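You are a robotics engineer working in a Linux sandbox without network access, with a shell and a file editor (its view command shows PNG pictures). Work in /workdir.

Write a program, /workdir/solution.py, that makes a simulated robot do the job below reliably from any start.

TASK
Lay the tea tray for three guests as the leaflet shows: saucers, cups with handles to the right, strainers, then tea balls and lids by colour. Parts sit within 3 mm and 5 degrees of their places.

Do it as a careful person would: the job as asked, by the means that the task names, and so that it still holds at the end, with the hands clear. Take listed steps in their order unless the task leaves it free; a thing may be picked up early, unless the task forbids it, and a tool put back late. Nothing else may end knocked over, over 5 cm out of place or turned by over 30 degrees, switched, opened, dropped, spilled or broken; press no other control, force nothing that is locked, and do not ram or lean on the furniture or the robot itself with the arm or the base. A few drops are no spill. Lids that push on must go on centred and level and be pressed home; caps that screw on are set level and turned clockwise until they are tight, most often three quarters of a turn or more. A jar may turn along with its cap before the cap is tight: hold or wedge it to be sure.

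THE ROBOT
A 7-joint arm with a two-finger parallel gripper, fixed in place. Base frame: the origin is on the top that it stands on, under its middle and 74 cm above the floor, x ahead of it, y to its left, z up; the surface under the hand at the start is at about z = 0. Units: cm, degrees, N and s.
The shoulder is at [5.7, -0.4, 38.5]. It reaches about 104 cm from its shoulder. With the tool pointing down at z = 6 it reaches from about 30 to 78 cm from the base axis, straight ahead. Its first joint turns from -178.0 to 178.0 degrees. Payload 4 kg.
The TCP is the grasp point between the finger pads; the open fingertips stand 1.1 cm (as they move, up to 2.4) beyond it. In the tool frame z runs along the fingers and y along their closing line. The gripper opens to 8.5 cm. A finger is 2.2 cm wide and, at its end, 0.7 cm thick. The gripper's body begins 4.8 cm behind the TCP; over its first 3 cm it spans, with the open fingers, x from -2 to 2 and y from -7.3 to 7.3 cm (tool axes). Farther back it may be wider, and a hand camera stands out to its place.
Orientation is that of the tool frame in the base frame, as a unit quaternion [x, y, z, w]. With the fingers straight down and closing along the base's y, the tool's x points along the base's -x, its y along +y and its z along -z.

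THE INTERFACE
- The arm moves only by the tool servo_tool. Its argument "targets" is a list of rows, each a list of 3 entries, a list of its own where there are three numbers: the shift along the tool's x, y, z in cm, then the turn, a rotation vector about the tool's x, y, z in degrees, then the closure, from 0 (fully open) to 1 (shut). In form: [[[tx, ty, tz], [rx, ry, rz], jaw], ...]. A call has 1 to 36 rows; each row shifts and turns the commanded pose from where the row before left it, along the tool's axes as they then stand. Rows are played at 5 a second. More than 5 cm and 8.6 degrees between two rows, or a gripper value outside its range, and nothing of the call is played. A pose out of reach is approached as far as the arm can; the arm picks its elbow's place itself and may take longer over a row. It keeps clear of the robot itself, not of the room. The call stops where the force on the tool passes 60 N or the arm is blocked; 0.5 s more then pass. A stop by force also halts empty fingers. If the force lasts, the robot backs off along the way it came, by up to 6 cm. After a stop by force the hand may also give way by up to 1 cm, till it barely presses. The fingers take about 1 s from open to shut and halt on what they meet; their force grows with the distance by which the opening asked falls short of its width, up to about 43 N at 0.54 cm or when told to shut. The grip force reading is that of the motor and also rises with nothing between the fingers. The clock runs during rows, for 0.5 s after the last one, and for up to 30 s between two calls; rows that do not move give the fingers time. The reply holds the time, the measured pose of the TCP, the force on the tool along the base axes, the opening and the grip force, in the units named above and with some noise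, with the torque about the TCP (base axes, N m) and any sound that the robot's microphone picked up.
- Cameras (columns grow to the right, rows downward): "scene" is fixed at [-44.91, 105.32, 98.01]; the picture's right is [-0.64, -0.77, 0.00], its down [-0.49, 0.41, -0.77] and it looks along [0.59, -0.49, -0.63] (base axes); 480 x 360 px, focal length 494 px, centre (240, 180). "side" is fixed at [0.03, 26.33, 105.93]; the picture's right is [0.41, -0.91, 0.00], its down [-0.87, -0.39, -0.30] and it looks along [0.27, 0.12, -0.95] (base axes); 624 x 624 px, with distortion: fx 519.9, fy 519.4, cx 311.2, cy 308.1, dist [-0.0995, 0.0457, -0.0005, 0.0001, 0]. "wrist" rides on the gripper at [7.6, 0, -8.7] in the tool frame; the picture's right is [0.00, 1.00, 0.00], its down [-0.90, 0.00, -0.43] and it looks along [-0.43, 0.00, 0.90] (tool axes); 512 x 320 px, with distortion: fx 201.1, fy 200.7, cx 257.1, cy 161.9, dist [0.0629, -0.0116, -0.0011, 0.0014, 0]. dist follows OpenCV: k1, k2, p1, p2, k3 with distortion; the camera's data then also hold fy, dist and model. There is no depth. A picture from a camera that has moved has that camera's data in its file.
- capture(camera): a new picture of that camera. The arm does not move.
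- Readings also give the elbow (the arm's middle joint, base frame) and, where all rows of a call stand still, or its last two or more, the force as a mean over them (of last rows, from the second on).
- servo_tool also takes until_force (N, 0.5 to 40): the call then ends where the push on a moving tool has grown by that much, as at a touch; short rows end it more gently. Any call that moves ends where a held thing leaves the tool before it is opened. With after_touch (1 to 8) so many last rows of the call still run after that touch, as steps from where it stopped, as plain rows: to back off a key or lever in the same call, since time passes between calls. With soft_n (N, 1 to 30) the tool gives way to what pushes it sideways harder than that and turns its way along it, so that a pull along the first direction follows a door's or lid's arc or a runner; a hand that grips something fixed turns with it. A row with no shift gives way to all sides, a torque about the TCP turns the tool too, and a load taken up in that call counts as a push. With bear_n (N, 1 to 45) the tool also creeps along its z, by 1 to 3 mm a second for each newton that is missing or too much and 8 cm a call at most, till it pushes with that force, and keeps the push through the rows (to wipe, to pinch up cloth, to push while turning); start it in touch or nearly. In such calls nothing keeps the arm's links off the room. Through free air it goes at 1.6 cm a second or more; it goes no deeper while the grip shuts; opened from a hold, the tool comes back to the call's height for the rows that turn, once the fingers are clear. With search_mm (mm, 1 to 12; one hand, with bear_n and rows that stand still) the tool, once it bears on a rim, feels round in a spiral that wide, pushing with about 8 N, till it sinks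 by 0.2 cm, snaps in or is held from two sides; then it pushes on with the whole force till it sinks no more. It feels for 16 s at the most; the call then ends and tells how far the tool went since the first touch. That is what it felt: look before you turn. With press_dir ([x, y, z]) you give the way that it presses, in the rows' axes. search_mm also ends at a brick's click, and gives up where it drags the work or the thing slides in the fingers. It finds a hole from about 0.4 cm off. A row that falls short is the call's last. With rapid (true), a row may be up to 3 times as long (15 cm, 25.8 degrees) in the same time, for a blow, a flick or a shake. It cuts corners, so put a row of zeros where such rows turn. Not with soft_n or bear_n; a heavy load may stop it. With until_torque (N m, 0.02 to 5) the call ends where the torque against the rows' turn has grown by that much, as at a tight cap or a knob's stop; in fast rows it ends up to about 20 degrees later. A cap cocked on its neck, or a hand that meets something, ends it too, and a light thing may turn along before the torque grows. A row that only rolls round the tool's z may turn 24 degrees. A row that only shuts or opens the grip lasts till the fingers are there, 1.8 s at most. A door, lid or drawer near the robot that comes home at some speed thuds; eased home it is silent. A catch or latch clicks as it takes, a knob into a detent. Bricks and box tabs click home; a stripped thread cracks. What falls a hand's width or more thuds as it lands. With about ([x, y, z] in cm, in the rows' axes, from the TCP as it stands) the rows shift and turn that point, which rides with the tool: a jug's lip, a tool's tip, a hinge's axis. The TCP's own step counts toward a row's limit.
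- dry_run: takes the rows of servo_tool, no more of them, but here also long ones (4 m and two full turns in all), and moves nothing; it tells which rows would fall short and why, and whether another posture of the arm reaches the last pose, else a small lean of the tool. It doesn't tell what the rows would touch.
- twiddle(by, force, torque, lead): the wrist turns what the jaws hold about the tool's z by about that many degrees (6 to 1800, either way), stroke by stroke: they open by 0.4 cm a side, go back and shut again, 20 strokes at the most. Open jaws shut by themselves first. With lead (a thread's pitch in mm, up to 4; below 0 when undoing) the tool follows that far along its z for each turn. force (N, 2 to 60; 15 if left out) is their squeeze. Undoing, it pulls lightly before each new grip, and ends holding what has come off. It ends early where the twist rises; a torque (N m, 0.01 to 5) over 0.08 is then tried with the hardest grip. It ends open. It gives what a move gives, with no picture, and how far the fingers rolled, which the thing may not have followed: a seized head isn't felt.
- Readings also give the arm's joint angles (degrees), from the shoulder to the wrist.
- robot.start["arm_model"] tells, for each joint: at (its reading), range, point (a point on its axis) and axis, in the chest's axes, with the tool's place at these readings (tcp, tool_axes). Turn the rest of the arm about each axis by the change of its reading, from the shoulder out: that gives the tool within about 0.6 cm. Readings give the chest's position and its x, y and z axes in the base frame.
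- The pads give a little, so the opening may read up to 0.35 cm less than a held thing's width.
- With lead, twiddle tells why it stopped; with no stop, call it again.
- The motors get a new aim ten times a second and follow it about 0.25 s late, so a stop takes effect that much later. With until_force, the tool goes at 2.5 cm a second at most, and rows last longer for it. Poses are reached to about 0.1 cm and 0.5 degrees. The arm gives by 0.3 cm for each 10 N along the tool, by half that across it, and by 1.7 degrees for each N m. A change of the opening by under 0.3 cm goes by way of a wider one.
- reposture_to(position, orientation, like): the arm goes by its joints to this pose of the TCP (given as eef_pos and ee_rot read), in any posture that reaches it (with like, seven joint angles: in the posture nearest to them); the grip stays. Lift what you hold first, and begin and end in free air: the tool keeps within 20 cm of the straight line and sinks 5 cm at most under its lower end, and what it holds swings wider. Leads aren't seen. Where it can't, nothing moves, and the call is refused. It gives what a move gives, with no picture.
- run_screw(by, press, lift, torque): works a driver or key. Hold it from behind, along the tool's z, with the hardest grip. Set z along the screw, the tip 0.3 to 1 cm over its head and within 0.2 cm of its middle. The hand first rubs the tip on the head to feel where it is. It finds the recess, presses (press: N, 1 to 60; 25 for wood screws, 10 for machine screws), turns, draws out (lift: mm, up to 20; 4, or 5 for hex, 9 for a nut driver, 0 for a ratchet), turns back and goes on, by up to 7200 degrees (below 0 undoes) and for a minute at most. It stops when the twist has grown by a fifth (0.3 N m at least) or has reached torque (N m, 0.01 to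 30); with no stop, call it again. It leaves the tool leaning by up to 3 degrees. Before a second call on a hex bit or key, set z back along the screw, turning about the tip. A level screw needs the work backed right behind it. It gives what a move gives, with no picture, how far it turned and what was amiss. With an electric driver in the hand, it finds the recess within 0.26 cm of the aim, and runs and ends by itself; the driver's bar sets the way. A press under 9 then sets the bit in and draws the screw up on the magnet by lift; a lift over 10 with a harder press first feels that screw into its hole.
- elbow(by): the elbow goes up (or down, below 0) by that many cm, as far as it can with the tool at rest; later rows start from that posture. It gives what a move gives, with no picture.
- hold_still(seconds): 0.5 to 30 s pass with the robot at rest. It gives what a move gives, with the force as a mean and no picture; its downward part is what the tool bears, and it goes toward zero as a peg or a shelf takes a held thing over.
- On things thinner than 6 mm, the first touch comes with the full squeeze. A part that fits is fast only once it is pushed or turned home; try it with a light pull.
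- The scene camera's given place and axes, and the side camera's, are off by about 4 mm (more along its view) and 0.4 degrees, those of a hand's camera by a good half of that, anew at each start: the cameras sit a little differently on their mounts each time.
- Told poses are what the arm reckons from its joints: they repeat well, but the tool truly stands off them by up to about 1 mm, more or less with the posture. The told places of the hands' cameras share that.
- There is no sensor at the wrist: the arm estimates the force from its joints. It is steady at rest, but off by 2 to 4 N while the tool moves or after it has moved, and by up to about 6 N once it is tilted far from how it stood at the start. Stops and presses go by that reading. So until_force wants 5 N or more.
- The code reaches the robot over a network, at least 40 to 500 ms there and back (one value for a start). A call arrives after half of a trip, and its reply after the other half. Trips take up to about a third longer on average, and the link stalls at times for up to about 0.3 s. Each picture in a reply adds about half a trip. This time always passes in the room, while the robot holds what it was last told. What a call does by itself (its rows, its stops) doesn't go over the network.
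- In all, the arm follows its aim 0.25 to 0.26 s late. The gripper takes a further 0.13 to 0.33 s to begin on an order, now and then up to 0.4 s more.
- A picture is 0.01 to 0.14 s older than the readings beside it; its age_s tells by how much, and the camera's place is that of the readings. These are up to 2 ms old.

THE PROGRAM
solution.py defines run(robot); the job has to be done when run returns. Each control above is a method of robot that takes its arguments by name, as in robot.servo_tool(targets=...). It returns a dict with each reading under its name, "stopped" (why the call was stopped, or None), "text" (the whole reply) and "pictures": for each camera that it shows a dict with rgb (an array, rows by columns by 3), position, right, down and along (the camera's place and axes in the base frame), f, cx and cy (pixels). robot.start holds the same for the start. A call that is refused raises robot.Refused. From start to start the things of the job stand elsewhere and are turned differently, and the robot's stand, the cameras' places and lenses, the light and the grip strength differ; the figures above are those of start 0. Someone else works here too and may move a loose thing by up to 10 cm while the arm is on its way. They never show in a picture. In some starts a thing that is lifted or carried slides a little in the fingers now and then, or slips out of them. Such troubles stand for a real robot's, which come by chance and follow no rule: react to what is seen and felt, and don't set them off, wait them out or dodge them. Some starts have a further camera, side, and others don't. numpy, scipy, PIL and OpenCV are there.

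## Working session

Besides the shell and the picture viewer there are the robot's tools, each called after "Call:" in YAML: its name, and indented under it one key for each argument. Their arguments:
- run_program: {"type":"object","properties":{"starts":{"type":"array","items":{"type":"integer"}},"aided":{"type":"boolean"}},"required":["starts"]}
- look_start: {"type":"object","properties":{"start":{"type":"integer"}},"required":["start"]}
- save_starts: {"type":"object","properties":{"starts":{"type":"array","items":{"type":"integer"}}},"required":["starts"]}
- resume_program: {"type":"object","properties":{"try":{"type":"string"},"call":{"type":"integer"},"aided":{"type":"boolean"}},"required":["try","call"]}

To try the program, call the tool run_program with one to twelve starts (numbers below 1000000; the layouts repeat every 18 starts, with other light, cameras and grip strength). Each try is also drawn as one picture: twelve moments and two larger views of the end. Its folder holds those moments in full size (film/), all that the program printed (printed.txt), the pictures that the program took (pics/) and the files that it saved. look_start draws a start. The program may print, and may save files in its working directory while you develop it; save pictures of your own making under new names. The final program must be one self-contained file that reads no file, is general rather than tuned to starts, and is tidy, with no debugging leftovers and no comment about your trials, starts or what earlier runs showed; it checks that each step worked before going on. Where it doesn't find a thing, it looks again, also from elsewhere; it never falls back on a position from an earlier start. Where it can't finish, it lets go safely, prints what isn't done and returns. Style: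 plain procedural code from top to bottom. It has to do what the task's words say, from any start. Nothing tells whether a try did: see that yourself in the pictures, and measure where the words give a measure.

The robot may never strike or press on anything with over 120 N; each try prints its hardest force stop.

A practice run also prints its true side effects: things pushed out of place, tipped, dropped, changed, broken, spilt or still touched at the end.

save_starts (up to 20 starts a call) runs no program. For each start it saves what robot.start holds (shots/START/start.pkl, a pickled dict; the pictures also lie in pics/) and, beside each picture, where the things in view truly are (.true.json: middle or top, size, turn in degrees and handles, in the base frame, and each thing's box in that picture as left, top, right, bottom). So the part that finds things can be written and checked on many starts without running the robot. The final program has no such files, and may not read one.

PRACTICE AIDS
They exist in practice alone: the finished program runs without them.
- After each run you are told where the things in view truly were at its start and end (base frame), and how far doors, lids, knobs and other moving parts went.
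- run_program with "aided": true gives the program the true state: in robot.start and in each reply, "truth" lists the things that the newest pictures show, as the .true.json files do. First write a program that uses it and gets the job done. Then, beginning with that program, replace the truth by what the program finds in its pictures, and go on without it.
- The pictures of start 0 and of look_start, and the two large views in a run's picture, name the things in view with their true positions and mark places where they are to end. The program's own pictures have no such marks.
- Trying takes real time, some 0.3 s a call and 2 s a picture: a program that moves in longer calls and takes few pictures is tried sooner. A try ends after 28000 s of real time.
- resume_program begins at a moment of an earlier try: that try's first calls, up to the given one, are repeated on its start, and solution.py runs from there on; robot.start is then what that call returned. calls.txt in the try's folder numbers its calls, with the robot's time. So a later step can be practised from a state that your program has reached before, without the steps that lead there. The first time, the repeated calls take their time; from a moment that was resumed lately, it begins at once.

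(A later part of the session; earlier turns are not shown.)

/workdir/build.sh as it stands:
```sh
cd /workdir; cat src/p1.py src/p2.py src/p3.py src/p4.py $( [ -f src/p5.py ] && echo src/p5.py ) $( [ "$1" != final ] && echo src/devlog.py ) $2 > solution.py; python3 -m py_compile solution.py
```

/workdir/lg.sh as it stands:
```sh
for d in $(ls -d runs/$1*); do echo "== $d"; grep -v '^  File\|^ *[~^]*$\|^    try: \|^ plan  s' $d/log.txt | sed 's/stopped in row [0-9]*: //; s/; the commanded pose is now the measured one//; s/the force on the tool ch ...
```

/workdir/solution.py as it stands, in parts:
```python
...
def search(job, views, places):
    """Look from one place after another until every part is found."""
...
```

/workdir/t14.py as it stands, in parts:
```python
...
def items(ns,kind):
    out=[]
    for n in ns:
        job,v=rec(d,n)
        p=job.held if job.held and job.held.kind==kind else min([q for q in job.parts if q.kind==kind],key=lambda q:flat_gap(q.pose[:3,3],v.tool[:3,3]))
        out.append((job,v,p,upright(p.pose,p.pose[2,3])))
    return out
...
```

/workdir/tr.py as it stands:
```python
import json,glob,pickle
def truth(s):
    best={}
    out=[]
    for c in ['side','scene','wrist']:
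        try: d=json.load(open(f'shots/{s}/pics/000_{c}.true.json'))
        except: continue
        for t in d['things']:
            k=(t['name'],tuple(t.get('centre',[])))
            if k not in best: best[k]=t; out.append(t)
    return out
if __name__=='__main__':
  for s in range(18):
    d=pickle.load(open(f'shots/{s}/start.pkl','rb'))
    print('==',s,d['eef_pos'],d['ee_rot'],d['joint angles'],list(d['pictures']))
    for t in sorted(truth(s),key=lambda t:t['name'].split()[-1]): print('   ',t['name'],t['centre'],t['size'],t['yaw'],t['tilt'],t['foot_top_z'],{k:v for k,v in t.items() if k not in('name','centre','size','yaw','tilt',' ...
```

Call:
run_program:
  starts: [434,435,436,437,438,439,440,441,442]
  aided: true

```text
start 434: the program ran to its end; ended at 754 s after 414 calls; force stops 0; side effects: none; picture: runs/055_start434/film.png
truly, at the start (base frame, cm): bamboo tea tray middle [55.0, 1.6, 2.4], turned -135.0 degrees; saucer middle [82.6, 23.5, 1.9], turned -135.0 degrees; yellow tea cup middle [24.4, -19.5, 4.5], turned -3.0 degrees; tea strainer middle [36.7, -11.5, 3.2], turned -73.0 degrees; yellow tea ball middle [52.3, 32.7, 1.3], turned 67.0 degrees; yellow cup lid middle [47.9, 11.5, 2.6], turned -179.0 degrees; saucer middle [73.8, 32.3, 1.9], turned -135.0 degrees; red tea cup middle [41.4, -21.6, 4.5], turned 137.0 degrees; tea strainer middle [29.2, -2.3, 3.2], turned -135.0 degrees; red tea ball middle [62.3, 37.8, 2.2], turned 136.0 degrees; red cup lid middle [34.2, 7.9, 2.6], turned 82.0 degrees; saucer middle [73.4, 16.4, 1.9], turned -135.0 degrees; green tea cup middle [41.0, -36.7, 3.7], turned -133.0 degrees; tea strainer middle [21.8, -8.3, 3.2], turned -135.0 degrees; green tea ball middle [64.9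, 24.9, 2.4], turned -135.0 degrees; green cup lid middle [53.7, 19.1, 2.6], turned 112.0 degrees
truly, at the end (base frame, cm): bamboo tea tray middle [55.1, 1.5, 2.4], turned -135.0 degrees; saucer middle [47.6, -5.7, 2.5], turned 159.0 degrees; yellow tea cup middle [61.5, 8.0, 5.9], turned -135.0 degrees; tea strainer middle [62.3, 9.0, 8.1], turned -46.0 degrees; yellow tea ball middle [62.3, 8.9, 7.6], turned 115.0 degrees; yellow cup lid middle [62.3, 9.0, 11.4], turned 172.0 degrees; saucer middle [55.0, 1.7, 2.5], turned 157.0 degrees; red tea cup middle [54.1, 0.8, 5.9], turned -135.0 degrees; tea strainer middle [54.9, 1.6, 8.1], turned 133.0 degrees; red tea ball middle [54.9, 1.7, 7.6], turned 103.0 degrees; red cup lid middle [54.9, 1.6, 11.4], turned 66.0 degrees; saucer middle [62.3, 8.9, 2.5], turned -31.0 degrees; green tea cup middle [46.7, -6.6, 5.9], turned -135.0 degrees; tea strainer middle [47.5, -5.7, 8.1], turned -175.0 degrees; green tea ball middle [47.5, -5.8, 7.6], turned -167.0 degrees; green cup lid middle [47.5, -5.8, 11.4], turned 84.0 degrees
Looking again: the green cup is not turned as it was.
The tray is laid.

start 435: the program ran to its end; ended at 771 s after 350 calls; force stops 0; side effects: none; picture: runs/055_start435/film.png
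truly, at the start (base frame, cm): bamboo tea tray middle [37.8, 40.0, 2.4], turned -90.0 degrees; saucer middle [41.8, 75.0, 1.9], turned -90.0 degrees; yellow tea cup middle [30.9, 1.1, 4.5], turned -74.0 degrees; tea strainer middle [32.3, 12.0, 3.2], turned 133.0 degrees; yellow tea ball middle [16.2, 58.4, 2.2], turned -178.0 degrees; yellow cup lid middle [8.2, 50.3, 1.7], turned -105.0 degrees; saucer middle [31.0, 75.4, 1.9], turned 83.0 degrees; red tea cup middle [42.3, 16.2, 4.5], turned -90.0 degrees; tea strainer middle [22.3, 19.0, 3.2], turned -90.0 degrees; red tea ball middle [18.9, 63.3, 2.2], turned 81.0 degrees; red cup lid middle [22.5, 32.4, 2.6], turned 175.0 degrees; saucer middle [40.3, 63.5, 1.9], turned -90.0 degrees; green tea cup middle [46.8, 5.5, 4.5], turned 138.0 degrees; tea strainer middle [21.3, 9.5, 3.2], turned -90.0 degrees; green tea ball middle [25.6, 64.8, 2.2], turned 95.0 degrees; green cup lid middle [22.8, 48.4, 2.6], turned -120.0 degrees
truly, at the end (base frame, cm): bamboo tea tray middle [37.9, 40.0, 2.4], turned -90.0 degrees; saucer middle [37.6, 29.7, 2.5], turned -154.0 degrees; yellow tea cup middle [37.7, 49.2, 5.9], turned -89.0 degrees; tea strainer middle [37.6, 50.5, 8.1], turned 160.0 degrees; yellow tea ball middle [37.7, 50.5, 7.6], turned 157.0 degrees; yellow cup lid middle [37.6, 50.5, 11.4], turned -138.0 degrees; saucer middle [37.7, 40.0, 2.5], turned 11.0 degrees; red tea cup middle [37.8, 38.7, 5.9], turned -90.0 degrees; tea strainer middle [37.7, 40.0, 8.1], turned -2.0 degrees; red tea ball middle [37.5, 40.0, 7.6], turned 53.0 degrees; red cup lid middle [37.7, 40.0, 11.4], turned 162.0 degrees; saucer middle [37.7, 50.5, 2.5], turned -157.0 degrees; green tea cup middle [37.8, 28.4, 5.9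], turned -90.0 degrees; tea strainer middle [37.7, 29.6, 8.1], turned -42.0 degrees; green tea ball middle [37.8, 29.7, 7.6], turned 67.0 degrees; green cup lid middle [37.7, 29.6, 11.4], turned -149.0 degrees
The tray is laid.

start 436: the program ran to its end; ended at 757 s after 376 calls; force stops 0; side effects: none; picture: runs/055_start436/film.png
truly, at the start (base frame, cm): bamboo tea tray middle [35.6, 42.4, 2.4], turned -89.0 degrees; saucer middle [38.8, 77.5, 1.9], turned -89.0 degrees; yellow tea cup middle [29.4, 2.4, 4.5], turned -78.0 degrees; tea strainer middle [30.7, 19.7, 3.2], turned -89.0 degrees; yellow tea ball middle [15.5, 60.8, 2.2], turned 160.0 degrees; yellow cup lid middle [17.5, 43.6, 2.6], turned 176.0 degrees; saucer middle [26.3, 77.1, 1.9], turned -89.0 degrees; red tea cup middle [40.7, 18.7, 4.5], turned -89.0 degrees; tea strainer middle [20.7, 21.0, 3.2], turned -89.0 degrees; red tea ball middle [16.5, 65.7, 2.2], turned 22.0 degrees; red cup lid middle [15.3, 35.3, 2.6], turned -86.0 degrees; saucer middle [37.6, 65.9, 1.9], turned -89.0 degrees; green tea cup middle [46.4, 6.3, 4.5], turned 19.0 degrees; tea strainer middle [19.9, 11.5, 3.2], turned -89.0 degrees; green tea ball middle [26.2, 69.4, 2.2], turned 0.0 degrees; green cup lid middle [21.6, 53.6, 2.6], turned 114.0 degrees
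truly, at the end (base frame, cm): bamboo tea tray middle [35.7, 42.4, 2.4], turned -89.0 degrees; saucer middle [35.5, 42.4, 2.5], turned -152.0 degrees; yellow tea cup middle [35.3, 51.6, 5.9], turned -89.0 degrees; tea strainer middle [35.2, 52.8, 8.1], turned -68.0 degrees; yellow tea ball middle [35.2, 52.9, 7.6], turned 140.0 degrees; yellow cup lid middle [35.2, 52.8, 11.4], turned 160.0 degrees; saucer middle [35.7, 32.0, 2.5], turned -163.0 degrees; red tea cup middle [35.5, 41.1, 5.9], turned -88.0 degrees; tea strainer middle [35.5, 42.4, 8.1], turned -81.0 degrees; red tea ball middle [35.5, 42.4, 7.6], turned -2.0 degrees; red cup lid middle [35.5, 42.4, 11.4], turned -107.0 degrees; saucer middle [35.2, 52.8, 2.5], turned 19.0 degrees; green tea cup middle [35.8, 30.7, 5.9], turned -88.0 degrees; tea strainer middle [35.8, 32.0, 8.1], turned -36.0 degrees; green tea ball middle [35.8, 32.1, 7.6], turned -24.0 degrees; green cup lid middle [35.7, 32.0, 11.4], turned 91.0 degrees
Looking again: the grip on the saucer has not held.
Looking again: the saucer is not where it was.
The tray is laid.

start 437: the program ran to its end; ended at 590 s after 342 calls; force stops 0; side effects: none; picture: runs/055_start437/film.png
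truly, at the start (base frame, cm): bamboo tea tray middle [37.8, 40.0, 2.4], turned -90.0 degrees; saucer middle [41.8, 75.0, 1.9], turned -90.0 degrees; yellow tea cup middle [33.6, 7.7, 4.5], turned -100.0 degrees; tea strainer middle [32.3, 17.5, 3.2], turned -90.0 degrees; yellow tea ball middle [11.1, 59.7, 1.3], turned -111.0 degrees; yellow cup lid middle [26.4, 41.8, 2.6], turned -88.0 degrees; saucer middle [29.3, 75.0, 1.9], turned -90.0 degrees; red tea cup middle [42.3, 16.2, 4.5], turned -90.0 degrees; tea strainer middle [21.3, 24.2, 3.2], turned -132.0 degrees; red tea ball middle [19.0, 64.4, 2.2], turned 124.0 degrees; red cup lid middle [14.1, 36.4, 2.2], turned 79.0 degrees; saucer middle [40.3, 63.5, 1.9], turned -90.0 degrees; green tea cup middle [42.3, 5.2, 4.5], turned -90.0 degrees; tea strainer middle [23.1, 8.8, 3.2], turned 122.0 degrees; green tea ball middle [31.3, 61.6, 2.2], turned -140.0 degrees; green cup lid middle [24.1, 55.3, 2.6], turned -104.0 degrees
truly, at the end (base frame, cm): bamboo tea tray middle [37.8, 40.0, 2.4], turned -90.0 degrees; saucer middle [37.7, 29.6, 2.5], turned -155.0 degrees; yellow tea cup middle [37.7, 49.2, 5.9], turned -89.0 degrees; tea strainer middle [37.6, 50.4, 8.1], turned -66.0 degrees; yellow tea ball middle [37.6, 50.4, 7.6], turned -139.0 degrees; yellow cup lid middle [37.6, 50.4, 11.4], turned -97.0 degrees; saucer middle [37.7, 40.0, 2.5], turned -160.0 degrees; red tea cup middle [37.8, 38.7, 5.9], turned -89.0 degrees; tea strainer middle [37.6, 40.0, 8.1], turned -136.0 degrees; red tea ball middle [37.7, 40.1, 7.6], turned 96.0 degrees; red cup lid middle [37.7, 40.0, 11.4], turned 50.0 degrees; saucer middle [37.7, 50.4, 2.5], turned -155.0 degrees; green tea cup middle [37.8, 28.3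, 5.9], turned -89.0 degrees; tea strainer middle [37.7, 29.5, 8.1], turned 122.0 degrees; green tea ball middle [37.7, 29.6, 7.6], turned -164.0 degrees; green cup lid middle [37.7, 29.5, 11.4], turned -132.0 degrees
The tray is laid.

start 438: the program ran to its end; ended at 758 s after 408 calls; force stops 0; side effects: none; picture: runs/055_start438/film.png
truly, at the start (base frame, cm): bamboo tea tray middle [37.8, 30.0, 2.4], turned -90.0 degrees; saucer middle [41.8, 65.0, 1.9], turned -90.0 degrees; yellow tea cup middle [33.9, -5.9, 4.5], turned -106.0 degrees; tea strainer middle [32.3, 7.5, 3.2], turned -90.0 degrees; yellow tea ball middle [12.0, 43.7, 1.3], turned -91.0 degrees; yellow cup lid middle [12.8, 28.1, 1.7], turned -148.0 degrees; saucer middle [29.3, 65.0, 1.9], turned -90.0 degrees; red tea cup middle [42.3, 6.2, 4.5], turned -90.0 degrees; tea strainer middle [22.3, 9.0, 3.2], turned -90.0 degrees; red tea ball middle [15.9, 57.9, 2.2], turned -163.0 degrees; red cup lid middle [26.6, 20.3, 2.6], turned -145.0 degrees; saucer middle [40.3, 53.5, 1.9], turned -90.0 degrees; green tea cup middle [53.6, -1.1, 3.6], turned -115.0 degrees; tea strainer middle [20.7, 0.6, 3.2], turned -179.0 degrees; green tea ball middle [28.3, 53.5, 2.4], turned -90.0 degrees; green cup lid middle [26.5, 35.5, 2.6], turned -105.0 degrees
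truly, at the end (base frame, cm): bamboo tea tray middle [37.8, 30.0, 2.4], turned -90.0 degrees; saucer middle [37.6, 19.7, 2.5], turned -145.0 degrees; yellow tea cup middle [37.6, 39.2, 5.9], turned -90.0 degrees; tea strainer middle [37.6, 40.5, 8.1], turned -50.0 degrees; yellow tea ball middle [37.5, 40.4, 7.6], turned -123.0 degrees; yellow cup lid middle [37.5, 40.5, 11.4], turned -172.0 degrees; saucer middle [37.6, 40.4, 2.5], turned 77.0 degrees; red tea cup middle [37.6, 28.8, 5.9], turned -90.0 degrees; tea strainer middle [37.7, 30.0, 8.1], turned -113.0 degrees; red tea ball middle [37.7, 30.1, 7.6], turned 161.0 degrees; red cup lid middle [37.6, 30.1, 11.4], turned -148.0 degrees; saucer middle [37.7, 30.1, 2.5], turned -158.0 degrees; green tea cup middle [37.7, 18.5, 5.9], turned -89.0 degrees; tea strainer middle [37.6, 19.7, 8.1], turned 164.0 degrees; green tea ball middle [37.7, 19.6, 7.6], turned -126.0 degrees; green cup lid middle [37.5, 19.7, 11.4], turned -133.0 degrees
Looking again: stopped in row 13: the held thing left the tool; the commanded pose is now the measured one.
Looking again: the grip on the green cup has not held.
The tray is laid.

start 439: the program ran to its end; ended at 715 s after 339 calls; force stops 0; side effects: none; picture: runs/055_start439/film.png
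truly, at the start (base frame, cm): bamboo tea tray middle [37.8, 40.0, 2.4], turned -90.0 degrees; saucer middle [41.8, 75.0, 1.9], turned -90.0 degrees; yellow tea cup middle [31.3, 5.2, 4.5], turned -90.0 degrees; tea strainer middle [32.3, 17.5, 3.2], turned -90.0 degrees; yellow tea ball middle [11.6, 57.1, 1.3], turned -137.0 degrees; yellow cup lid middle [12.1, 33.4, 1.7], turned 33.0 degrees; saucer middle [29.3, 75.0, 1.9], turned -90.0 degrees; red tea cup middle [42.3, 16.2, 4.5], turned -90.0 degrees; tea strainer middle [22.3, 19.0, 3.2], turned -90.0 degrees; red tea ball middle [18.6, 63.7, 2.2], turned -134.0 degrees; red cup lid middle [26.4, 27.3, 2.6], turned 14.0 degrees; saucer middle [40.3, 63.5, 1.9], turned -90.0 degrees; green tea cup middle [45.5, -4.0, 3.8], turned -32.0 degrees; tea strainer middle [22.9, 10.7, 3.2], turned -21.0 degrees; green tea ball middle [28.3, 63.5, 2.4], turned -90.0 degrees; green cup lid middle [14.5, 44.7, 2.3], turned -83.0 degrees
truly, at the end (base frame, cm): bamboo tea tray middle [37.8, 40.0, 2.4], turned -90.0 degrees; saucer middle [37.6, 29.7, 2.5], turned -153.0 degrees; yellow tea cup middle [37.7, 49.2, 5.9], turned -89.0 degrees; tea strainer middle [37.7, 50.5, 8.1], turned -67.0 degrees; yellow tea ball middle [37.6, 50.5, 7.6], turned -165.0 degrees; yellow cup lid middle [37.6, 50.5, 11.4], turned 10.0 degrees; saucer middle [37.6, 40.0, 2.5], turned -162.0 degrees; red tea cup middle [37.7, 38.7, 5.9], turned -90.0 degrees; tea strainer middle [37.6, 40.1, 8.1], turned -90.0 degrees; red tea ball middle [37.7, 40.2, 7.6], turned -162.0 degrees; red cup lid middle [37.7, 40.1, 11.4], turned 13.0 degrees; saucer middle [37.6, 50.5, 2.5], turned -153.0 degrees; green tea cup middle [37.7, 28.5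, 5.9], turned -88.0 degrees; tea strainer middle [37.6, 29.6, 8.1], turned -50.0 degrees; green tea ball middle [37.7, 29.7, 7.6], turned -118.0 degrees; green cup lid middle [37.6, 29.7, 11.4], turned -119.0 degrees
The tray is laid.

start 440: the program ran to its end; ended at 741 s after 370 calls; force stops 0; side effects: none; picture: runs/055_start440/film.png
truly, at the start (base frame, cm): bamboo tea tray middle [55.0, 1.6, 2.4], turned -135.0 degrees; saucer middle [82.6, 23.5, 1.9], turned -135.0 degrees; yellow tea cup middle [23.3, -24.4, 4.5], turned -141.0 degrees; tea strainer middle [35.2, -10.5, 3.2], turned -135.0 degrees; yellow tea ball middle [51.8, 32.3, 1.3], turned -144.0 degrees; yellow cup lid middle [46.5, 10.6, 2.6], turned -69.0 degrees; saucer middle [73.8, 32.3, 1.9], turned -135.0 degrees; red tea cup middle [42.4, -18.3, 4.5], turned -168.0 degrees; tea strainer middle [31.9, -1.6, 3.2], turned -43.0 degrees; red tea ball middle [57.6, 34.5, 2.2], turned 97.0 degrees; red cup lid middle [31.8, 12.1, 2.2], turned -166.0 degrees; saucer middle [73.4, 16.4, 1.9], turned -135.0 degrees; green tea cup middle [36.0, -29.4, 4.5], turned -80.0 degrees; tea strainer middle [25.7, -9.7, 3.2], turned 133.0 degrees; green tea ball middle [68.7, 24.7, 2.2], turned 29.0 degrees; green cup lid middle [54.0, 21.1, 2.6], turned -1.0 degrees
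truly, at the end (base frame, cm): bamboo tea tray middle [55.1, 1.5, 2.4], turned -135.0 degrees; saucer middle [47.6, -5.7, 2.5], turned 153.0 degrees; yellow tea cup middle [61.6, 8.1, 5.9], turned -134.0 degrees; tea strainer middle [62.4, 9.0, 8.1], turned -99.0 degrees; yellow tea ball middle [62.5, 9.0, 7.6], turned -108.0 degrees; yellow cup lid middle [62.4, 9.0, 11.4], turned -76.0 degrees; saucer middle [55.0, 1.7, 2.5], turned 160.0 degrees; red tea cup middle [54.2, 0.6, 5.9], turned -134.0 degrees; tea strainer middle [55.1, 1.6, 8.1], turned -39.0 degrees; red tea ball middle [55.0, 1.6, 7.6], turned 65.0 degrees; red cup lid middle [55.1, 1.6, 11.4], turned 166.0 degrees; saucer middle [62.4, 9.0, 2.5], turned 161.0 degrees; green tea cup middle [46.7, -6.7, 5.9], turned -134.0 degrees; tea strainer middle [47.6, -5.6, 8.1], turned 133.0 degrees; green tea ball middle [47.6, -5.7, 7.6], turned 1.0 degrees; green cup lid middle [47.7, -5.7, 11.4], turned -33.0 degrees
Looking again: stopped in row 6: the held thing left the tool; the commanded pose is now the measured one.
The tray is laid.

start 441: the program ran to its end; ended at 741 s after 358 calls; force stops 0; side effects: none; picture: runs/055_start441/film.png
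truly, at the start (base frame, cm): bamboo tea tray middle [37.8, 40.0, 2.4], turned -90.0 degrees; saucer middle [58.4, 71.9, 1.0], turned 21.0 degrees; yellow tea cup middle [32.6, 3.5, 4.5], turned -92.0 degrees; tea strainer middle [32.3, 17.5, 3.2], turned -90.0 degrees; yellow tea ball middle [21.3, 59.0, 2.4], turned -90.0 degrees; yellow cup lid middle [11.3, 52.2, 1.7], turned 71.0 degrees; saucer middle [29.3, 75.0, 1.9], turned -90.0 degrees; red tea cup middle [42.3, 16.2, 4.5], turned -90.0 degrees; tea strainer middle [22.3, 23.6, 3.2], turned 93.0 degrees; red tea ball middle [20.0, 63.3, 2.2], turned -61.0 degrees; red cup lid middle [20.9, 32.4, 2.6], turned -105.0 degrees; saucer middle [40.3, 63.5, 1.9], turned -90.0 degrees; green tea cup middle [46.0, 2.4, 4.5], turned -147.0 degrees; tea strainer middle [21.4, 6.7, 3.2], turned 39.0 degrees; green tea ball middle [32.8, 60.5, 2.2], turned 81.0 degrees; green cup lid middle [25.4, 50.1, 2.6], turned -70.0 degrees
truly, at the end (base frame, cm): bamboo tea tray middle [37.9, 40.0, 2.4], turned -90.0 degrees; saucer middle [37.6, 29.6, 2.5], turned 1.0 degrees; yellow tea cup middle [37.8, 49.1, 5.9], turned -89.0 degrees; tea strainer middle [37.7, 40.0, 8.1], turned -71.0 degrees; yellow tea ball middle [37.8, 50.4, 7.6], turned -110.0 degrees; yellow cup lid middle [37.7, 50.4, 11.4], turned 43.0 degrees; saucer middle [37.7, 40.0, 2.5], turned -159.0 degrees; red tea cup middle [37.8, 38.8, 5.9], turned -90.0 degrees; tea strainer middle [37.7, 50.3, 8.1], turned 91.0 degrees; red tea ball middle [37.7, 40.0, 7.6], turned -85.0 degrees; red cup lid middle [37.7, 40.0, 11.4], turned -116.0 degrees; saucer middle [37.8, 50.4, 2.5], turned -179.0 degrees; green tea cup middle [37.7, 28.4, 5.9],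 turned -90.0 degrees; tea strainer middle [37.7, 29.6, 8.1], turned 103.0 degrees; green tea ball middle [37.7, 29.6, 7.6], turned 57.0 degrees; green cup lid middle [37.6, 29.6, 11.4], turned -94.0 degrees
The tray is laid.

start 442: the program ran to its end; ended at 616 s after 337 calls; force stops 0; side effects: none; picture: runs/055_start442/film.png
truly, at the start (base frame, cm): bamboo tea tray middle [37.8, 35.0, 2.4], turned -90.0 degrees; saucer middle [41.8, 70.0, 1.9], turned -90.0 degrees; yellow tea cup middle [30.8, -5.3, 4.5], turned -72.0 degrees; tea strainer middle [34.4, 6.6, 3.2], turned 8.0 degrees; yellow tea ball middle [12.9, 50.9, 1.3], turned -98.0 degrees; yellow cup lid middle [14.6, 29.6, 2.3], turned -32.0 degrees; saucer middle [29.3, 70.0, 1.9], turned -90.0 degrees; red tea cup middle [42.3, 11.2, 4.5], turned -90.0 degrees; tea strainer middle [22.3, 14.0, 3.2], turned -90.0 degrees; red tea ball middle [12.9, 63.2, 1.3], turned -119.0 degrees; red cup lid middle [24.9, 24.6, 2.6], turned 28.0 degrees; saucer middle [40.3, 58.5, 1.9], turned -90.0 degrees; green tea cup middle [57.1, 7.6, 3.6], turned 78.0 degrees; tea strainer middle [21.3, 4.5, 3.2], turned -90.0 degrees; green tea ball middle [28.1, 53.1, 2.2], turned 37.0 degrees; green cup lid middle [18.5, 43.7, 2.6], turned -176.0 degrees
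truly, at the end (base frame, cm): bamboo tea tray middle [37.9, 35.0, 2.4], turned -90.0 degrees; saucer middle [37.8, 24.5, 2.5], turned -159.0 degrees; yellow tea cup middle [37.9, 44.2, 5.9], turned -89.0 degrees; tea strainer middle [37.8, 45.4, 8.1], turned 52.0 degrees; yellow tea ball middle [37.9, 45.5, 7.6], turned -58.0 degrees; yellow cup lid middle [37.8, 45.4, 11.4], turned -51.0 degrees; saucer middle [37.7, 35.0, 2.5], turned -160.0 degrees; red tea cup middle [37.8, 33.8, 5.9], turned -89.0 degrees; tea strainer middle [37.8, 35.0, 8.1], turned -82.0 degrees; red tea ball middle [37.9, 35.1, 7.6], turned -87.0 degrees; red cup lid middle [37.8, 35.0, 11.4], turned 26.0 degrees; saucer middle [37.7, 45.4, 2.5], turned -154.0 degrees; green tea cup middle [37.9, 23.3, 5.9], turned -89.0 degrees; tea strainer middle [37.8, 24.6, 8.1], turned 14.0 degrees; green tea ball middle [37.9, 24.7, 7.6], turned 4.0 degrees; green cup lid middle [37.7, 24.6, 11.4], turned 147.0 degrees
The tray is laid.
```

```bash
cd /workdir && python3 res.py 055; sh lg.sh 055 | grep "!!\|==\|\*\*\|ASIDE\|PUTAWAY\|found \[(\|lost \['" | cut -c1-200
```

```text
055_start434 sa 0.09 0.08 0.03 | cu 0.11(+0) 0.06(+0) 0.04(+0) | st 0.03 0.08 0.12 | ba 0.09 0.10 0.14 | li 0.03 0.08 0.14 | laid 15 t 754.1 cpu 51 !! 1
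055_start435 sa 0.10 0.02 0.16 | cu 0.07(+1) 0.09(+0) 0.09(+0) | st 0.16 0.02 0.02 | ba 0.10 0.22 0.13 | li 0.16 0.02 0.02 | laid 15 t 770.6 cpu 35 !! 1
055_start436 sa 0.14 0.02 0.00 | cu 0.08(+0) 0.08(+1) 0.07(+1) | st 0.14 0.02 0.10 | ba 0.17 0.02 0.14 | li 0.14 0.02 0.00 | laid 15 t 757.2 cpu 38 !! 3
055_start437 sa 0.08 0.08 0.08 | cu 0.08(+1) 0.17(+1) 0.17(+1) | st 0.02 0.02 0.13 | ba 0.02 0.13 0.08 | li 0.02 0.08 0.13 | laid 15 t 590.0 cpu 35 !! 0
055_start438 sa 0.02 0.13 0.10 | cu 0.05(+0) 0.05(+0) 0.16(+1) | st 0.10 0.08 0.10 | ba 0.12 0.13 0.08 | li 0.16 0.10 0.16 | laid 15 t 758.1 cpu 42 !! 6
055_start439 sa 0.10 0.02 0.10 | cu 0.08(+1) 0.09(+0) 0.15(+2) | st 0.13 0.10 0.02 | ba 0.10 0.22 0.13 | li 0.10 0.13 0.10 | laid 15 t 714.9 cpu 34 !! 0
055_start440 sa 0.08 0.08 0.03 | cu 0.14(+1) 0.16(+1) 0.09(+1) | st 0.08 0.13 0.13 | ba 0.17 0.04 0.03 | li 0.08 0.13 0.09 | laid 15 t 741.3 cpu 38 !! 4
055_start441 sa 0.08 0.02 0.12 | cu 0.08(+1) 0.09(+0) 0.05(+0) | st 0.10 0.02 0.02 | ba 0.08 0.02 0.02 | li 0.02 0.02 0.12 | laid 15 t 741.0 cpu 34 !! 1
055_start442 sa 0.02 0.02 0.13 | cu 0.17(+1) 0.08(+1) 0.17(+1) | st 0.08 0.08 0.08 | ba 0.21 0.21 0.21 | li 0.08 0.08 0.02 | laid 15 t 616.3 cpu 34 !! 1
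== runs/055_start434
ASIDE green cup
 PUTAWAY green cup
 review lost ['green cup'] v39 cu0.06/2.0
 found [('green cup', [21.4, -22.5, 3.8], 'err [ 0.76 0.88 -0.39] tilt 89.5/90 yaw 178.0')] v39
ASIDE green cup
!! hover: the green cup is not turned as it was [-29 52 34 103 -28 55 38]
ASIDE green cup
 PUTAWAY green cup
== runs/055_start435
 !! OFF yellow cup [-0.19 -0.01] tilt 0.0 yaw 0.6
== runs/055_start436
!! see_held: the saucer is not in the fingers [ 79 74 11 48 -15 39 8]
!! take: the grip on the saucer has not held [ 79 74 11 48 -15 39 8]
 found [(' saucer', [26.3, 77.0, 0.9], 'err [0.08 0.05 0. ] tilt 0.0/0')] v16
!! hover: the saucer is not where it was [ 72 72 15 45 -20 45 10]
 found [(' saucer', [37.9, 67.9, 0.9], 'err [0.06 0.09 0. ] tilt 0.0/0')] v21
== runs/055_start437
== runs/055_start438
!! travel: the held thing left the tool stopped in row 13: the held thing left the tool; the commanded pose is now the measured one [ 58 48 -3 104 4 28 -60]
 found [(' saucer', [30.0, 46.0, 1.9], 'err [-0.08 0.02 0.15] tilt 22.0/24')] v11
!! take: the grip on the green cup has not held [ 16 45 24 99 -26 42 -69]
 !! OFF strainer [-0.15 0.03] tilt 0.0 
 !! OFF strainer [ 0.04 -0.18] tilt 0.0 
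 !! OFF strainer [ 0.04 -0.21] tilt 0.0 
 !! OFF yellow lid [-0.15 -0.13] tilt 0.0 
== runs/055_start439
== runs/055_start440
!! take: the held thing left the tool stopped in row 6: the held thing left the tool; the commanded pose is now the measured one [16 75 -4 47 6 38 -4]
 found [(' saucer', [81.9, 23.3, 0.9], 'err [0.04 0.05 0. ] tilt 0.0/0')] v20
 !! OFF saucer [0.06 0.21] tilt 1.3 
 !! OFF saucer [0.06 0.21] tilt 4.1 
 !! OFF strainer [-0.05 -0.14] tilt 0.0 
== runs/055_start441
 !! OFF saucer [ 0.02 -0.2 ] tilt 0.0 
== runs/055_start442
 !! OFF red lid [-0.11 0.11] tilt 0.0 
```

View /workdir/runs/055_start438/film.png

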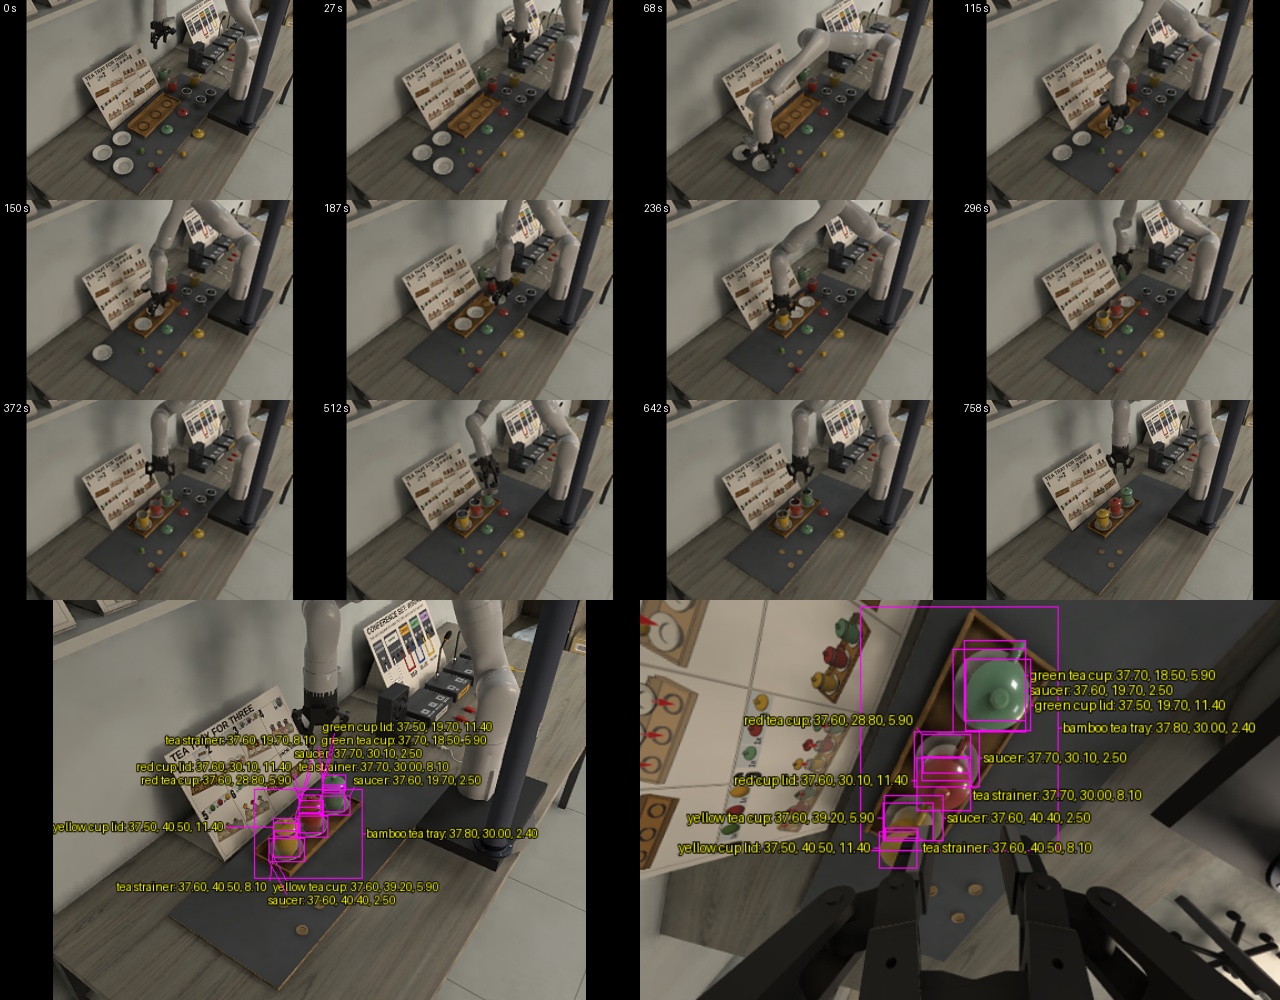

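```bash
cd /workdir && sh build.sh final && wc solution.py && python3 - <<'E'
import ast,re,collections
s=open('solution.py').read(); t=ast.parse(s)
uses=collections.Counter(n.id for n in ast.walk(t) if isinstance(n,ast.Name) and isinstance(n.ctx,ast.Load))
top=[]
for n in t.body:
    if isinstance(n,(ast.FunctionDef,ast.ClassDef)): top.append(n.name)
    elif isinstance(n,ast.Assign): top+=[x.id for tg in n.targets for x in ast.walk(tg) if isinstance(x,ast.Name)]
    elif isinstance(n,(ast.Import,ast.ImportFrom)): top+=[a.asname or a.name for a in n.names]
print('unused',[n for n in top if not uses[n]])
print('dups',[n for n,c in collections.Counter(top).items() if c>1])
import builtins
for f in ast.walk(t):
    if isinstance(f,ast.FunctionDef):
        st={n.id for n in ast.walk(f) if isinstance(n,ast.Name) and isinstance(n.ctx,ast.Store)}|{a.arg for a in f.args.args}
        ld={n.id for n in ast.walk(f) if isinstance(n,ast.Name) and isinstance(n.ctx,ast.Load)}
        if st-ld-{'_'}: print(f.name,'unused locals',st-ld-{'_'})
        sh=st&set(top)
        if sh: print(f.name,'shadows',sh)
print('long',[(i+1,len(l)) for i,l in enumerate(s.split('\n')) if len(l)>110])
print(collections.Counter(len(l)//10*10 for l in s.split('\n')))
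print([l for l in s.split('\n') if re.search(r'truth|open\(|pickle|debug|trial|start \d',l)])
print('nodoc',[n.name for n in t.body if isinstance(n,ast.FunctionDef) and not ast.get_docstring(n)])
E
```

```text
 1776 11053 83324 solution.py
unused ['point_at', 'run']
dups []
view_pose shadows {'distance'}
fit_leaflet shadows {'rise'}
spots shadows {'rise'}
look_from shadows {'distance'}
look_round shadows {'distance'}
long [(748, 111), (777, 112), (982, 111)]
Counter({0: 355, 20: 197, 30: 168, 90: 158, 70: 155, 80: 150, 40: 148, 50: 139, 60: 133, 10: 103, 100: 68, 110: 3})
['    def residuals(trial):', '        pose = posed(trial)', '    def residuals(trial):', '        tray, mount = poses(trial)']
nodoc ['unit', 'limited', 'shift', 'turn', 'inverse', 'apply', 'turn_of', 'bearing', 'wrap', 'tilt_of', 'flat_gap', 'between', 'circle', 'middle', 'hand_balls', 'box', 'tray_solids', 'tool_pose', 'closure', 'move', 'set_gap', 'from_polar', 'revolved', 'ball_points', 'slab', 'chroma', 'camera_pose', 'make_view', 'project', 'sample', 'changed', 'look', 'normals_of', 'rim_points', 'name_of', 'laid', 'ring_of', 'on_tray', 'level_grid', 'best_of', 'believed', 'look_from', 'look_round', 'rise', 'run']
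```

```bash
cd /workdir && head -32 runs/055_start436/log.txt | cut -c1-170; echo; head -22 runs/055_start438/log.txt | cut -c1-170; echo; head -40 runs/055_start440/log.txt | tail -26 | cut -c1-170
```

```text
  follow v7 s0.90/2.48 [35.52 42.41] -88.57 [ 0.02 -0.05]
survey [ 0.24  0.04 -0.32] [ 0.16  0.19 -0.17] [35.52 42.41  0.9 ] []
HOVER  saucer [37.6 66.   0.9] polar [64. 71.  3.  4.  0. -0.] t 41.9 [ 91  62  31  43  -6  67 -61]
  refit  saucer v8 s0.99/1.00 d [-0.01 -0.05  0.06] err [0.02 0.06 0.06] tilt 0.0/0
  held v9 0.99 d [-0.02  0.04 -0.04] [0. 0. 0.] err [0.06 0.01 0.05] tilt 0.5/1 gap 8.43 11.5
  held v10 0.86 d [-0.   -0.    0.04] [ 0. -0.  0.] err [0.05 0.02 0.05] tilt 0.3/0 gap 8.43 11.5
  tray v10 s0.68/2.05 [35.52 42.41  0.9 ] -88.57
  held v11 0.99 d [-0.    0.   -0.01] [-0. -0.  0.] err [0.07 0.06 0.1 ] tilt 0.2/0 gap 8.43 11.4
  touch 0.05 [0.6, 0.4, 0.7] [ 59.  61.   4. 117.   0.   0.]
  centre [-0.01 -0.01 -0.09] 0 stopped in row 12: the force on the tool changed by as much as was asked; the commanded pose now lies on the row's line, as far along as th
  seated  saucer v12 s0.99/1.00 d [ 0.01 -0.01  0.06] err [0.06 0.08 0.06] tilt 0.0/0
  INPLACE  saucer [ 0.02 -0.  ] tilt 0.0 
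HOVER  saucer [26.3 77.2  0.9] polar [ 75.  78.   3.   1.   0. -20.] t 89.9 [ 52  61 -13  66  14  54 109]
  refit  saucer v13 s0.99/1.00 d [ 0.02 -0.07  0.07] err [0.05 0.06 0.07] tilt 0.0/0
!! see_held: the saucer is not in the fingers  [ 79  74  11  48 -15  39   8]
!! take: the grip on the saucer has not held  [ 79  74  11  48 -15  39   8]
  follow v16 s0.92/0.30 [35.52 42.41] -88.57 [0. 0.]
  found [(' saucer', [26.3, 77.0, 0.9], 'err [0.08 0.05 0.  ] tilt 0.0/0')] v16
  review lost [] v16 
  found [] v16
  follow v18 s0.96/1.73 [35.54 42.42] -88.61 [0.01 0.02]
  review lost [] v18 
  found [] v18
HOVER  saucer [38.8 77.5  0.9] polar [ 67.  82.   3.   1.   0. -20.] t 127.7 [ 84  41  49  96 -36  60 -83]
  refit  saucer v19 s0.17/1.00 d [-0.12 -0.17 -0.  ] err [ 0.89  9.53 -0.  ] tilt 0.0/0
!! hover: the saucer is not where it was  [ 72  72  15  45 -20  45  10]
  follow v21 s0.91/0.84 [35.53 41.83] -88.69 [-0.  -0.6]
  found [(' saucer', [37.9, 67.9, 0.9], 'err [0.06 0.09 0.  ] tilt 0.0/0')] v21
  review lost [] v21 
  found [] v21
  follow v23 s0.97/1.75 [35.53 42.39] -88.64 [-0.    0.57]
  review lost [] v23 

  follow v7 s0.94/2.36 [37.61 30.03] -89.99 [ 0.02 -0.06]
survey [-0.12 -0.28 -0.18] [-0.15  0.04  0.02] [37.61 30.03  0.9 ] []
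HOVER  saucer [29.3 65.1  0.9] polar [70. 67.  3.  2.  0. -0.] t 39.4 [ 68  53  -1  51  12  72 -72]
  refit  saucer v8 s0.99/1.00 d [ 0.01 -0.02  0.09] err [0.02 0.05 0.09] tilt 0.0/0
  held v9 0.99 d [-0.05  0.01  0.  ] [ 0. -0.  0.] err [-0.09 -0.05  0.14] tilt 0.6/0 gap 8.48 12.6
!! travel: stopped in row 13: the held thing left the tool; the commanded pose is now the measured one stopped in row 13: the held thing left the tool; the commanded pose
  follow v11 s0.84/1.28 [37.61 30.03] -89.99 [0. 0.]
  found [(' saucer', [30.0, 46.0, 1.9], 'err [-0.08  0.02  0.15] tilt 22.0/24')] v11
  review lost [] v11 
  found [] v11
  follow v13 s0.97/1.67 [37.59 30.05] -90.02 [-0.02  0.02]
  review lost [] v13 
  found [] v13
HOVER  saucer [30.  46.   1.9] polar [ 61.  51.   5.  83. -19. -12.] t 91.1 [ 50  26  13 110  -9  44 -92]
  refit  saucer v14 s1.00/1.00 d [-0.02  0.    0.05] err [-0.12  0.02  0.2 ] tilt 23.0/24
  held v15 0.95 d [-0.01  0.03  0.07] [-0. -0. -0.] err [-0.06 -0.02  0.14] tilt 23.0/24 gap 8.53 12.4
  held v16 0.99 d [-0.01  0.   -0.01] [-0. -0. -0.] err [-0.02 -0.    0.14] tilt 0.4/1 gap 8.53 12.1
  tray v16 s0.67/1.60 [37.59 30.05  0.9 ] -90.02
  held v17 0.99 d [-0. -0.  0.] [-0. -0. -0.] err [-0.01  0.04  0.12] tilt 0.1/1 gap 8.53 12.9
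  touch 0.10 [-1.6, -0.8, 0.1] [ 54.  50.   4. -50.  -0.  -0.]
  centre [-0.02  0.   -0.08] 0 stopped in row 12: the force on the tool changed by as much as was asked; the commanded pose now lies on the row's line, as far along as th
  seated  saucer v18 s0.98/1.00 d [-0.02  0.04  0.09] err [-0.05 -0.01  0.09] tilt 0.0/0

  held v14 0.99 d [-0.1   0.02 -0.01] [ 0. -0.  0.] err [ 0.   -0.07  0.09] tilt 0.5/0 gap 8.46 12.2
  held v15 0.99 d [ 0.08 -0.    0.1 ] [ 0.1 -3.1  0. ] err [-0.07 -0.02  0.09] tilt 3.0/3 gap 8.39 9.7
  tray v15 s0.84/1.70 [54.92  1.69  0.9 ] -134.98
  held v16 0.98 d [ 0.   -0.   -0.01] [-0. -0.  0.] err [-0.02 -0.    0.09] tilt 0.2/0 gap 8.39 10.1
  touch 0.08 [-0.1, -1.3, 3.1] [  4.  47.   4. -49. -10.  -9.]
  centre [ 0.01 -0.02  0.05] 2 
  seated  saucer v17 s0.99/1.00 d [0.03 0.03 0.08] err [-0.05 -0.01  0.08] tilt 0.0/0
  INPLACE  saucer [-0.03  0.02] tilt 0.0 
HOVER  saucer [82.6 23.5  0.9] polar [ 17.  78.   3.  -1.  -0. -20.] t 126.5 [ 27  45  20 114 -10  16 -48]
  refit  saucer v18 s0.99/1.00 d [ 0.02 -0.05  0.07] err [-0.03 -0.05  0.07] tilt 0.0/0
!! take: stopped in row 6: the held thing left the tool; the commanded pose is now the measured one stopped in row 6: the held thing left the tool; the commanded pose is 
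  follow v20 s0.94/0.47 [54.92  1.69] -134.98 [0. 0.]
  found [(' saucer', [81.9, 23.3, 0.9], 'err [0.04 0.05 0.  ] tilt 0.0/0')] v20
  review lost [] v20 
  found [] v20
  follow v22 s0.96/1.73 [54.99  1.64] -135.01 [ 0.07 -0.05]
  review lost [] v22 
  found [] v22
HOVER  saucer [81.9 23.3  0.9] polar [ 17.  77.   3.   7.   1. -10.] t 162.7 [ 18  34  28  99 -20  52 -87]
  refit  saucer v23 s0.99/1.00 d [-0.02 -0.04  0.08] err [0.02 0.01 0.08] tilt 0.0/0
  held v24 0.99 d [-0.02  0.03  0.01] [ 0. -0.  0.] err [ 0.05 -0.05  0.16] tilt 0.5/1 gap 8.39 9.0
  held v25 0.99 d [-0.01  0.01  0.  ] [ 0. -0. -0.] err [ 0.02 -0.06  0.1 ] tilt 0.3/0 gap 8.39 9.0
  tray v25 s0.72/0.70 [54.99  1.64  0.9 ] -135.01
  held v26 0.99 d [-0. -0. -0.] [ 0. -0. -0.] err [-0.06  0.    0.11] tilt 0.3/0 gap 8.39 9.0
  touch 0.13 [-0.8, 0.3, 1.5] [ -6.  40.   4. -42.  -7.  -7.]
  centre [ 0.02  0.01 -0.  ] 2 
```

```bash
cd /workdir && ls -d runs/*/ | sed 's/runs\///; s/_start.*//' | uniq -c | tr '\n' ' '; python3 - <<'E'
import glob,re,collections
C=collections.Counter()
for d in sorted(glob.glob('runs/0[3-5]*_start*')):
    try: L=open(d+'/log.txt').read().split('\n')
    except: continue
    if any('DROP' in l or 'EXP' in l for l in L): continue
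    if int(d[5:8])<38: continue
    kind=None; n=0
    for i,l in enumerate(L):
        m=re.match(r'HOVER (\w*) (\w+)',l)
        if m: kind=m.group(2); C[kind,'hover']+=1; last=l; held=[]
        if l.startswith('  held'): held.append(l)
        if l.startswith('!!') and kind and ('left the tool' in l or 'not in the fingers' in l or 'not held' in l):
            where=l.split(':')[0][3:]
            if 'not in the fingers' in l and 'not held' in L[i+1]: continue
            where='take' if where=='take' else 'carry'
            C[kind,where]+=1
            if kind=='saucer': print(d[5:],where,re.search(r'polar \[[^]]*\]',last).group(0),[h.split('gap')[1] for h in held])
for k in sorted(C): print(k,C[k])
E
```

```text
      1 002       1 003       1 004       1 005       1 006       2 007       6 008       1 009       1 010       1 011       2 012       4 013       1 014       2 015       2 016       2 017       4 018       3 019       1 020       1 021       4 022       1 023       1 024       1 025       1 026       4 027       1 028       1 029       4 030       7 031       8 032       1 033       1 034       1 035       1 036       1 037       1 038       1 039       1 040       1 041       1 042       1 043      12 044       6 045       1 046       1 047       8 049       8 050       6 051       1 052       1 053       3 054       9 055 044_start102 take polar [59. 66.  3.  9.  0. -0.] []
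044_start107 take polar [ 73.  76.   3.  -1.  -0. -10.] []
044_start107 take polar [ 77.  75.   3.   3.   1. -10.] []
044_start110 take polar [ 17.  78.   3.  -1.  -0. -20.] []
049_start212 carry polar [70. 67.  3.  2.  0. -0.] [' 8.47 15.3']
049_start213 carry polar [57. 62.  3. 11.  0. -0.] [' 8.48 17.2']
049_start213 take polar [ 34.  36.   4. -38.  -3.  -4.] []
049_start218 take polar [ 17.  78.   3.  -1.  -0. -20.] []
050_start405 carry polar [ 73.  76.   3.  -1.  -0. -10.] [' 8.4 22.0']
050_start405 take polar [ 70.  66.   4. -74.   9.  -4.] []
050_start405 take polar [66. 66.  3. 54.  0.  0.] [' 8.44 21.3']
050_start405 take polar [66. 66.  3. 54.  0.  0.] [' 8.44 21.4']
050_start405 take polar [66. 66.  3. 62.  0. -0.] [' 8.47 22.8']
050_start405 take polar [66. 66.  3. 54.  0. -1.] [' 8.44 21.9']
050_start405 take polar [66. 66.  3. 62.  1. -1.] [' 8.47 22.8']
050_start406 take polar [72. 72.  3.  0.  0. -0.] []
055_start436 take polar [ 75.  78.   3.   1.   0. -20.] []
055_start438 carry polar [70. 67.  3.  2.  0. -0.] [' 8.48 12.6']
055_start440 take polar [ 17.  78.   3.  -1.  -0. -20.] []
('ball', 'hover') 116
('cup', 'carry') 1
('cup', 'hover') 131
('cup', 'take') 2
('lid', 'carry') 1
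('lid', 'hover') 124
('lid', 'take') 1
('saucer', 'carry') 4
('saucer', 'hover') 139
('saucer', 'take') 15
('strainer', 'carry') 2
('strainer', 'hover') 127
('strainer', 'take') 2
```

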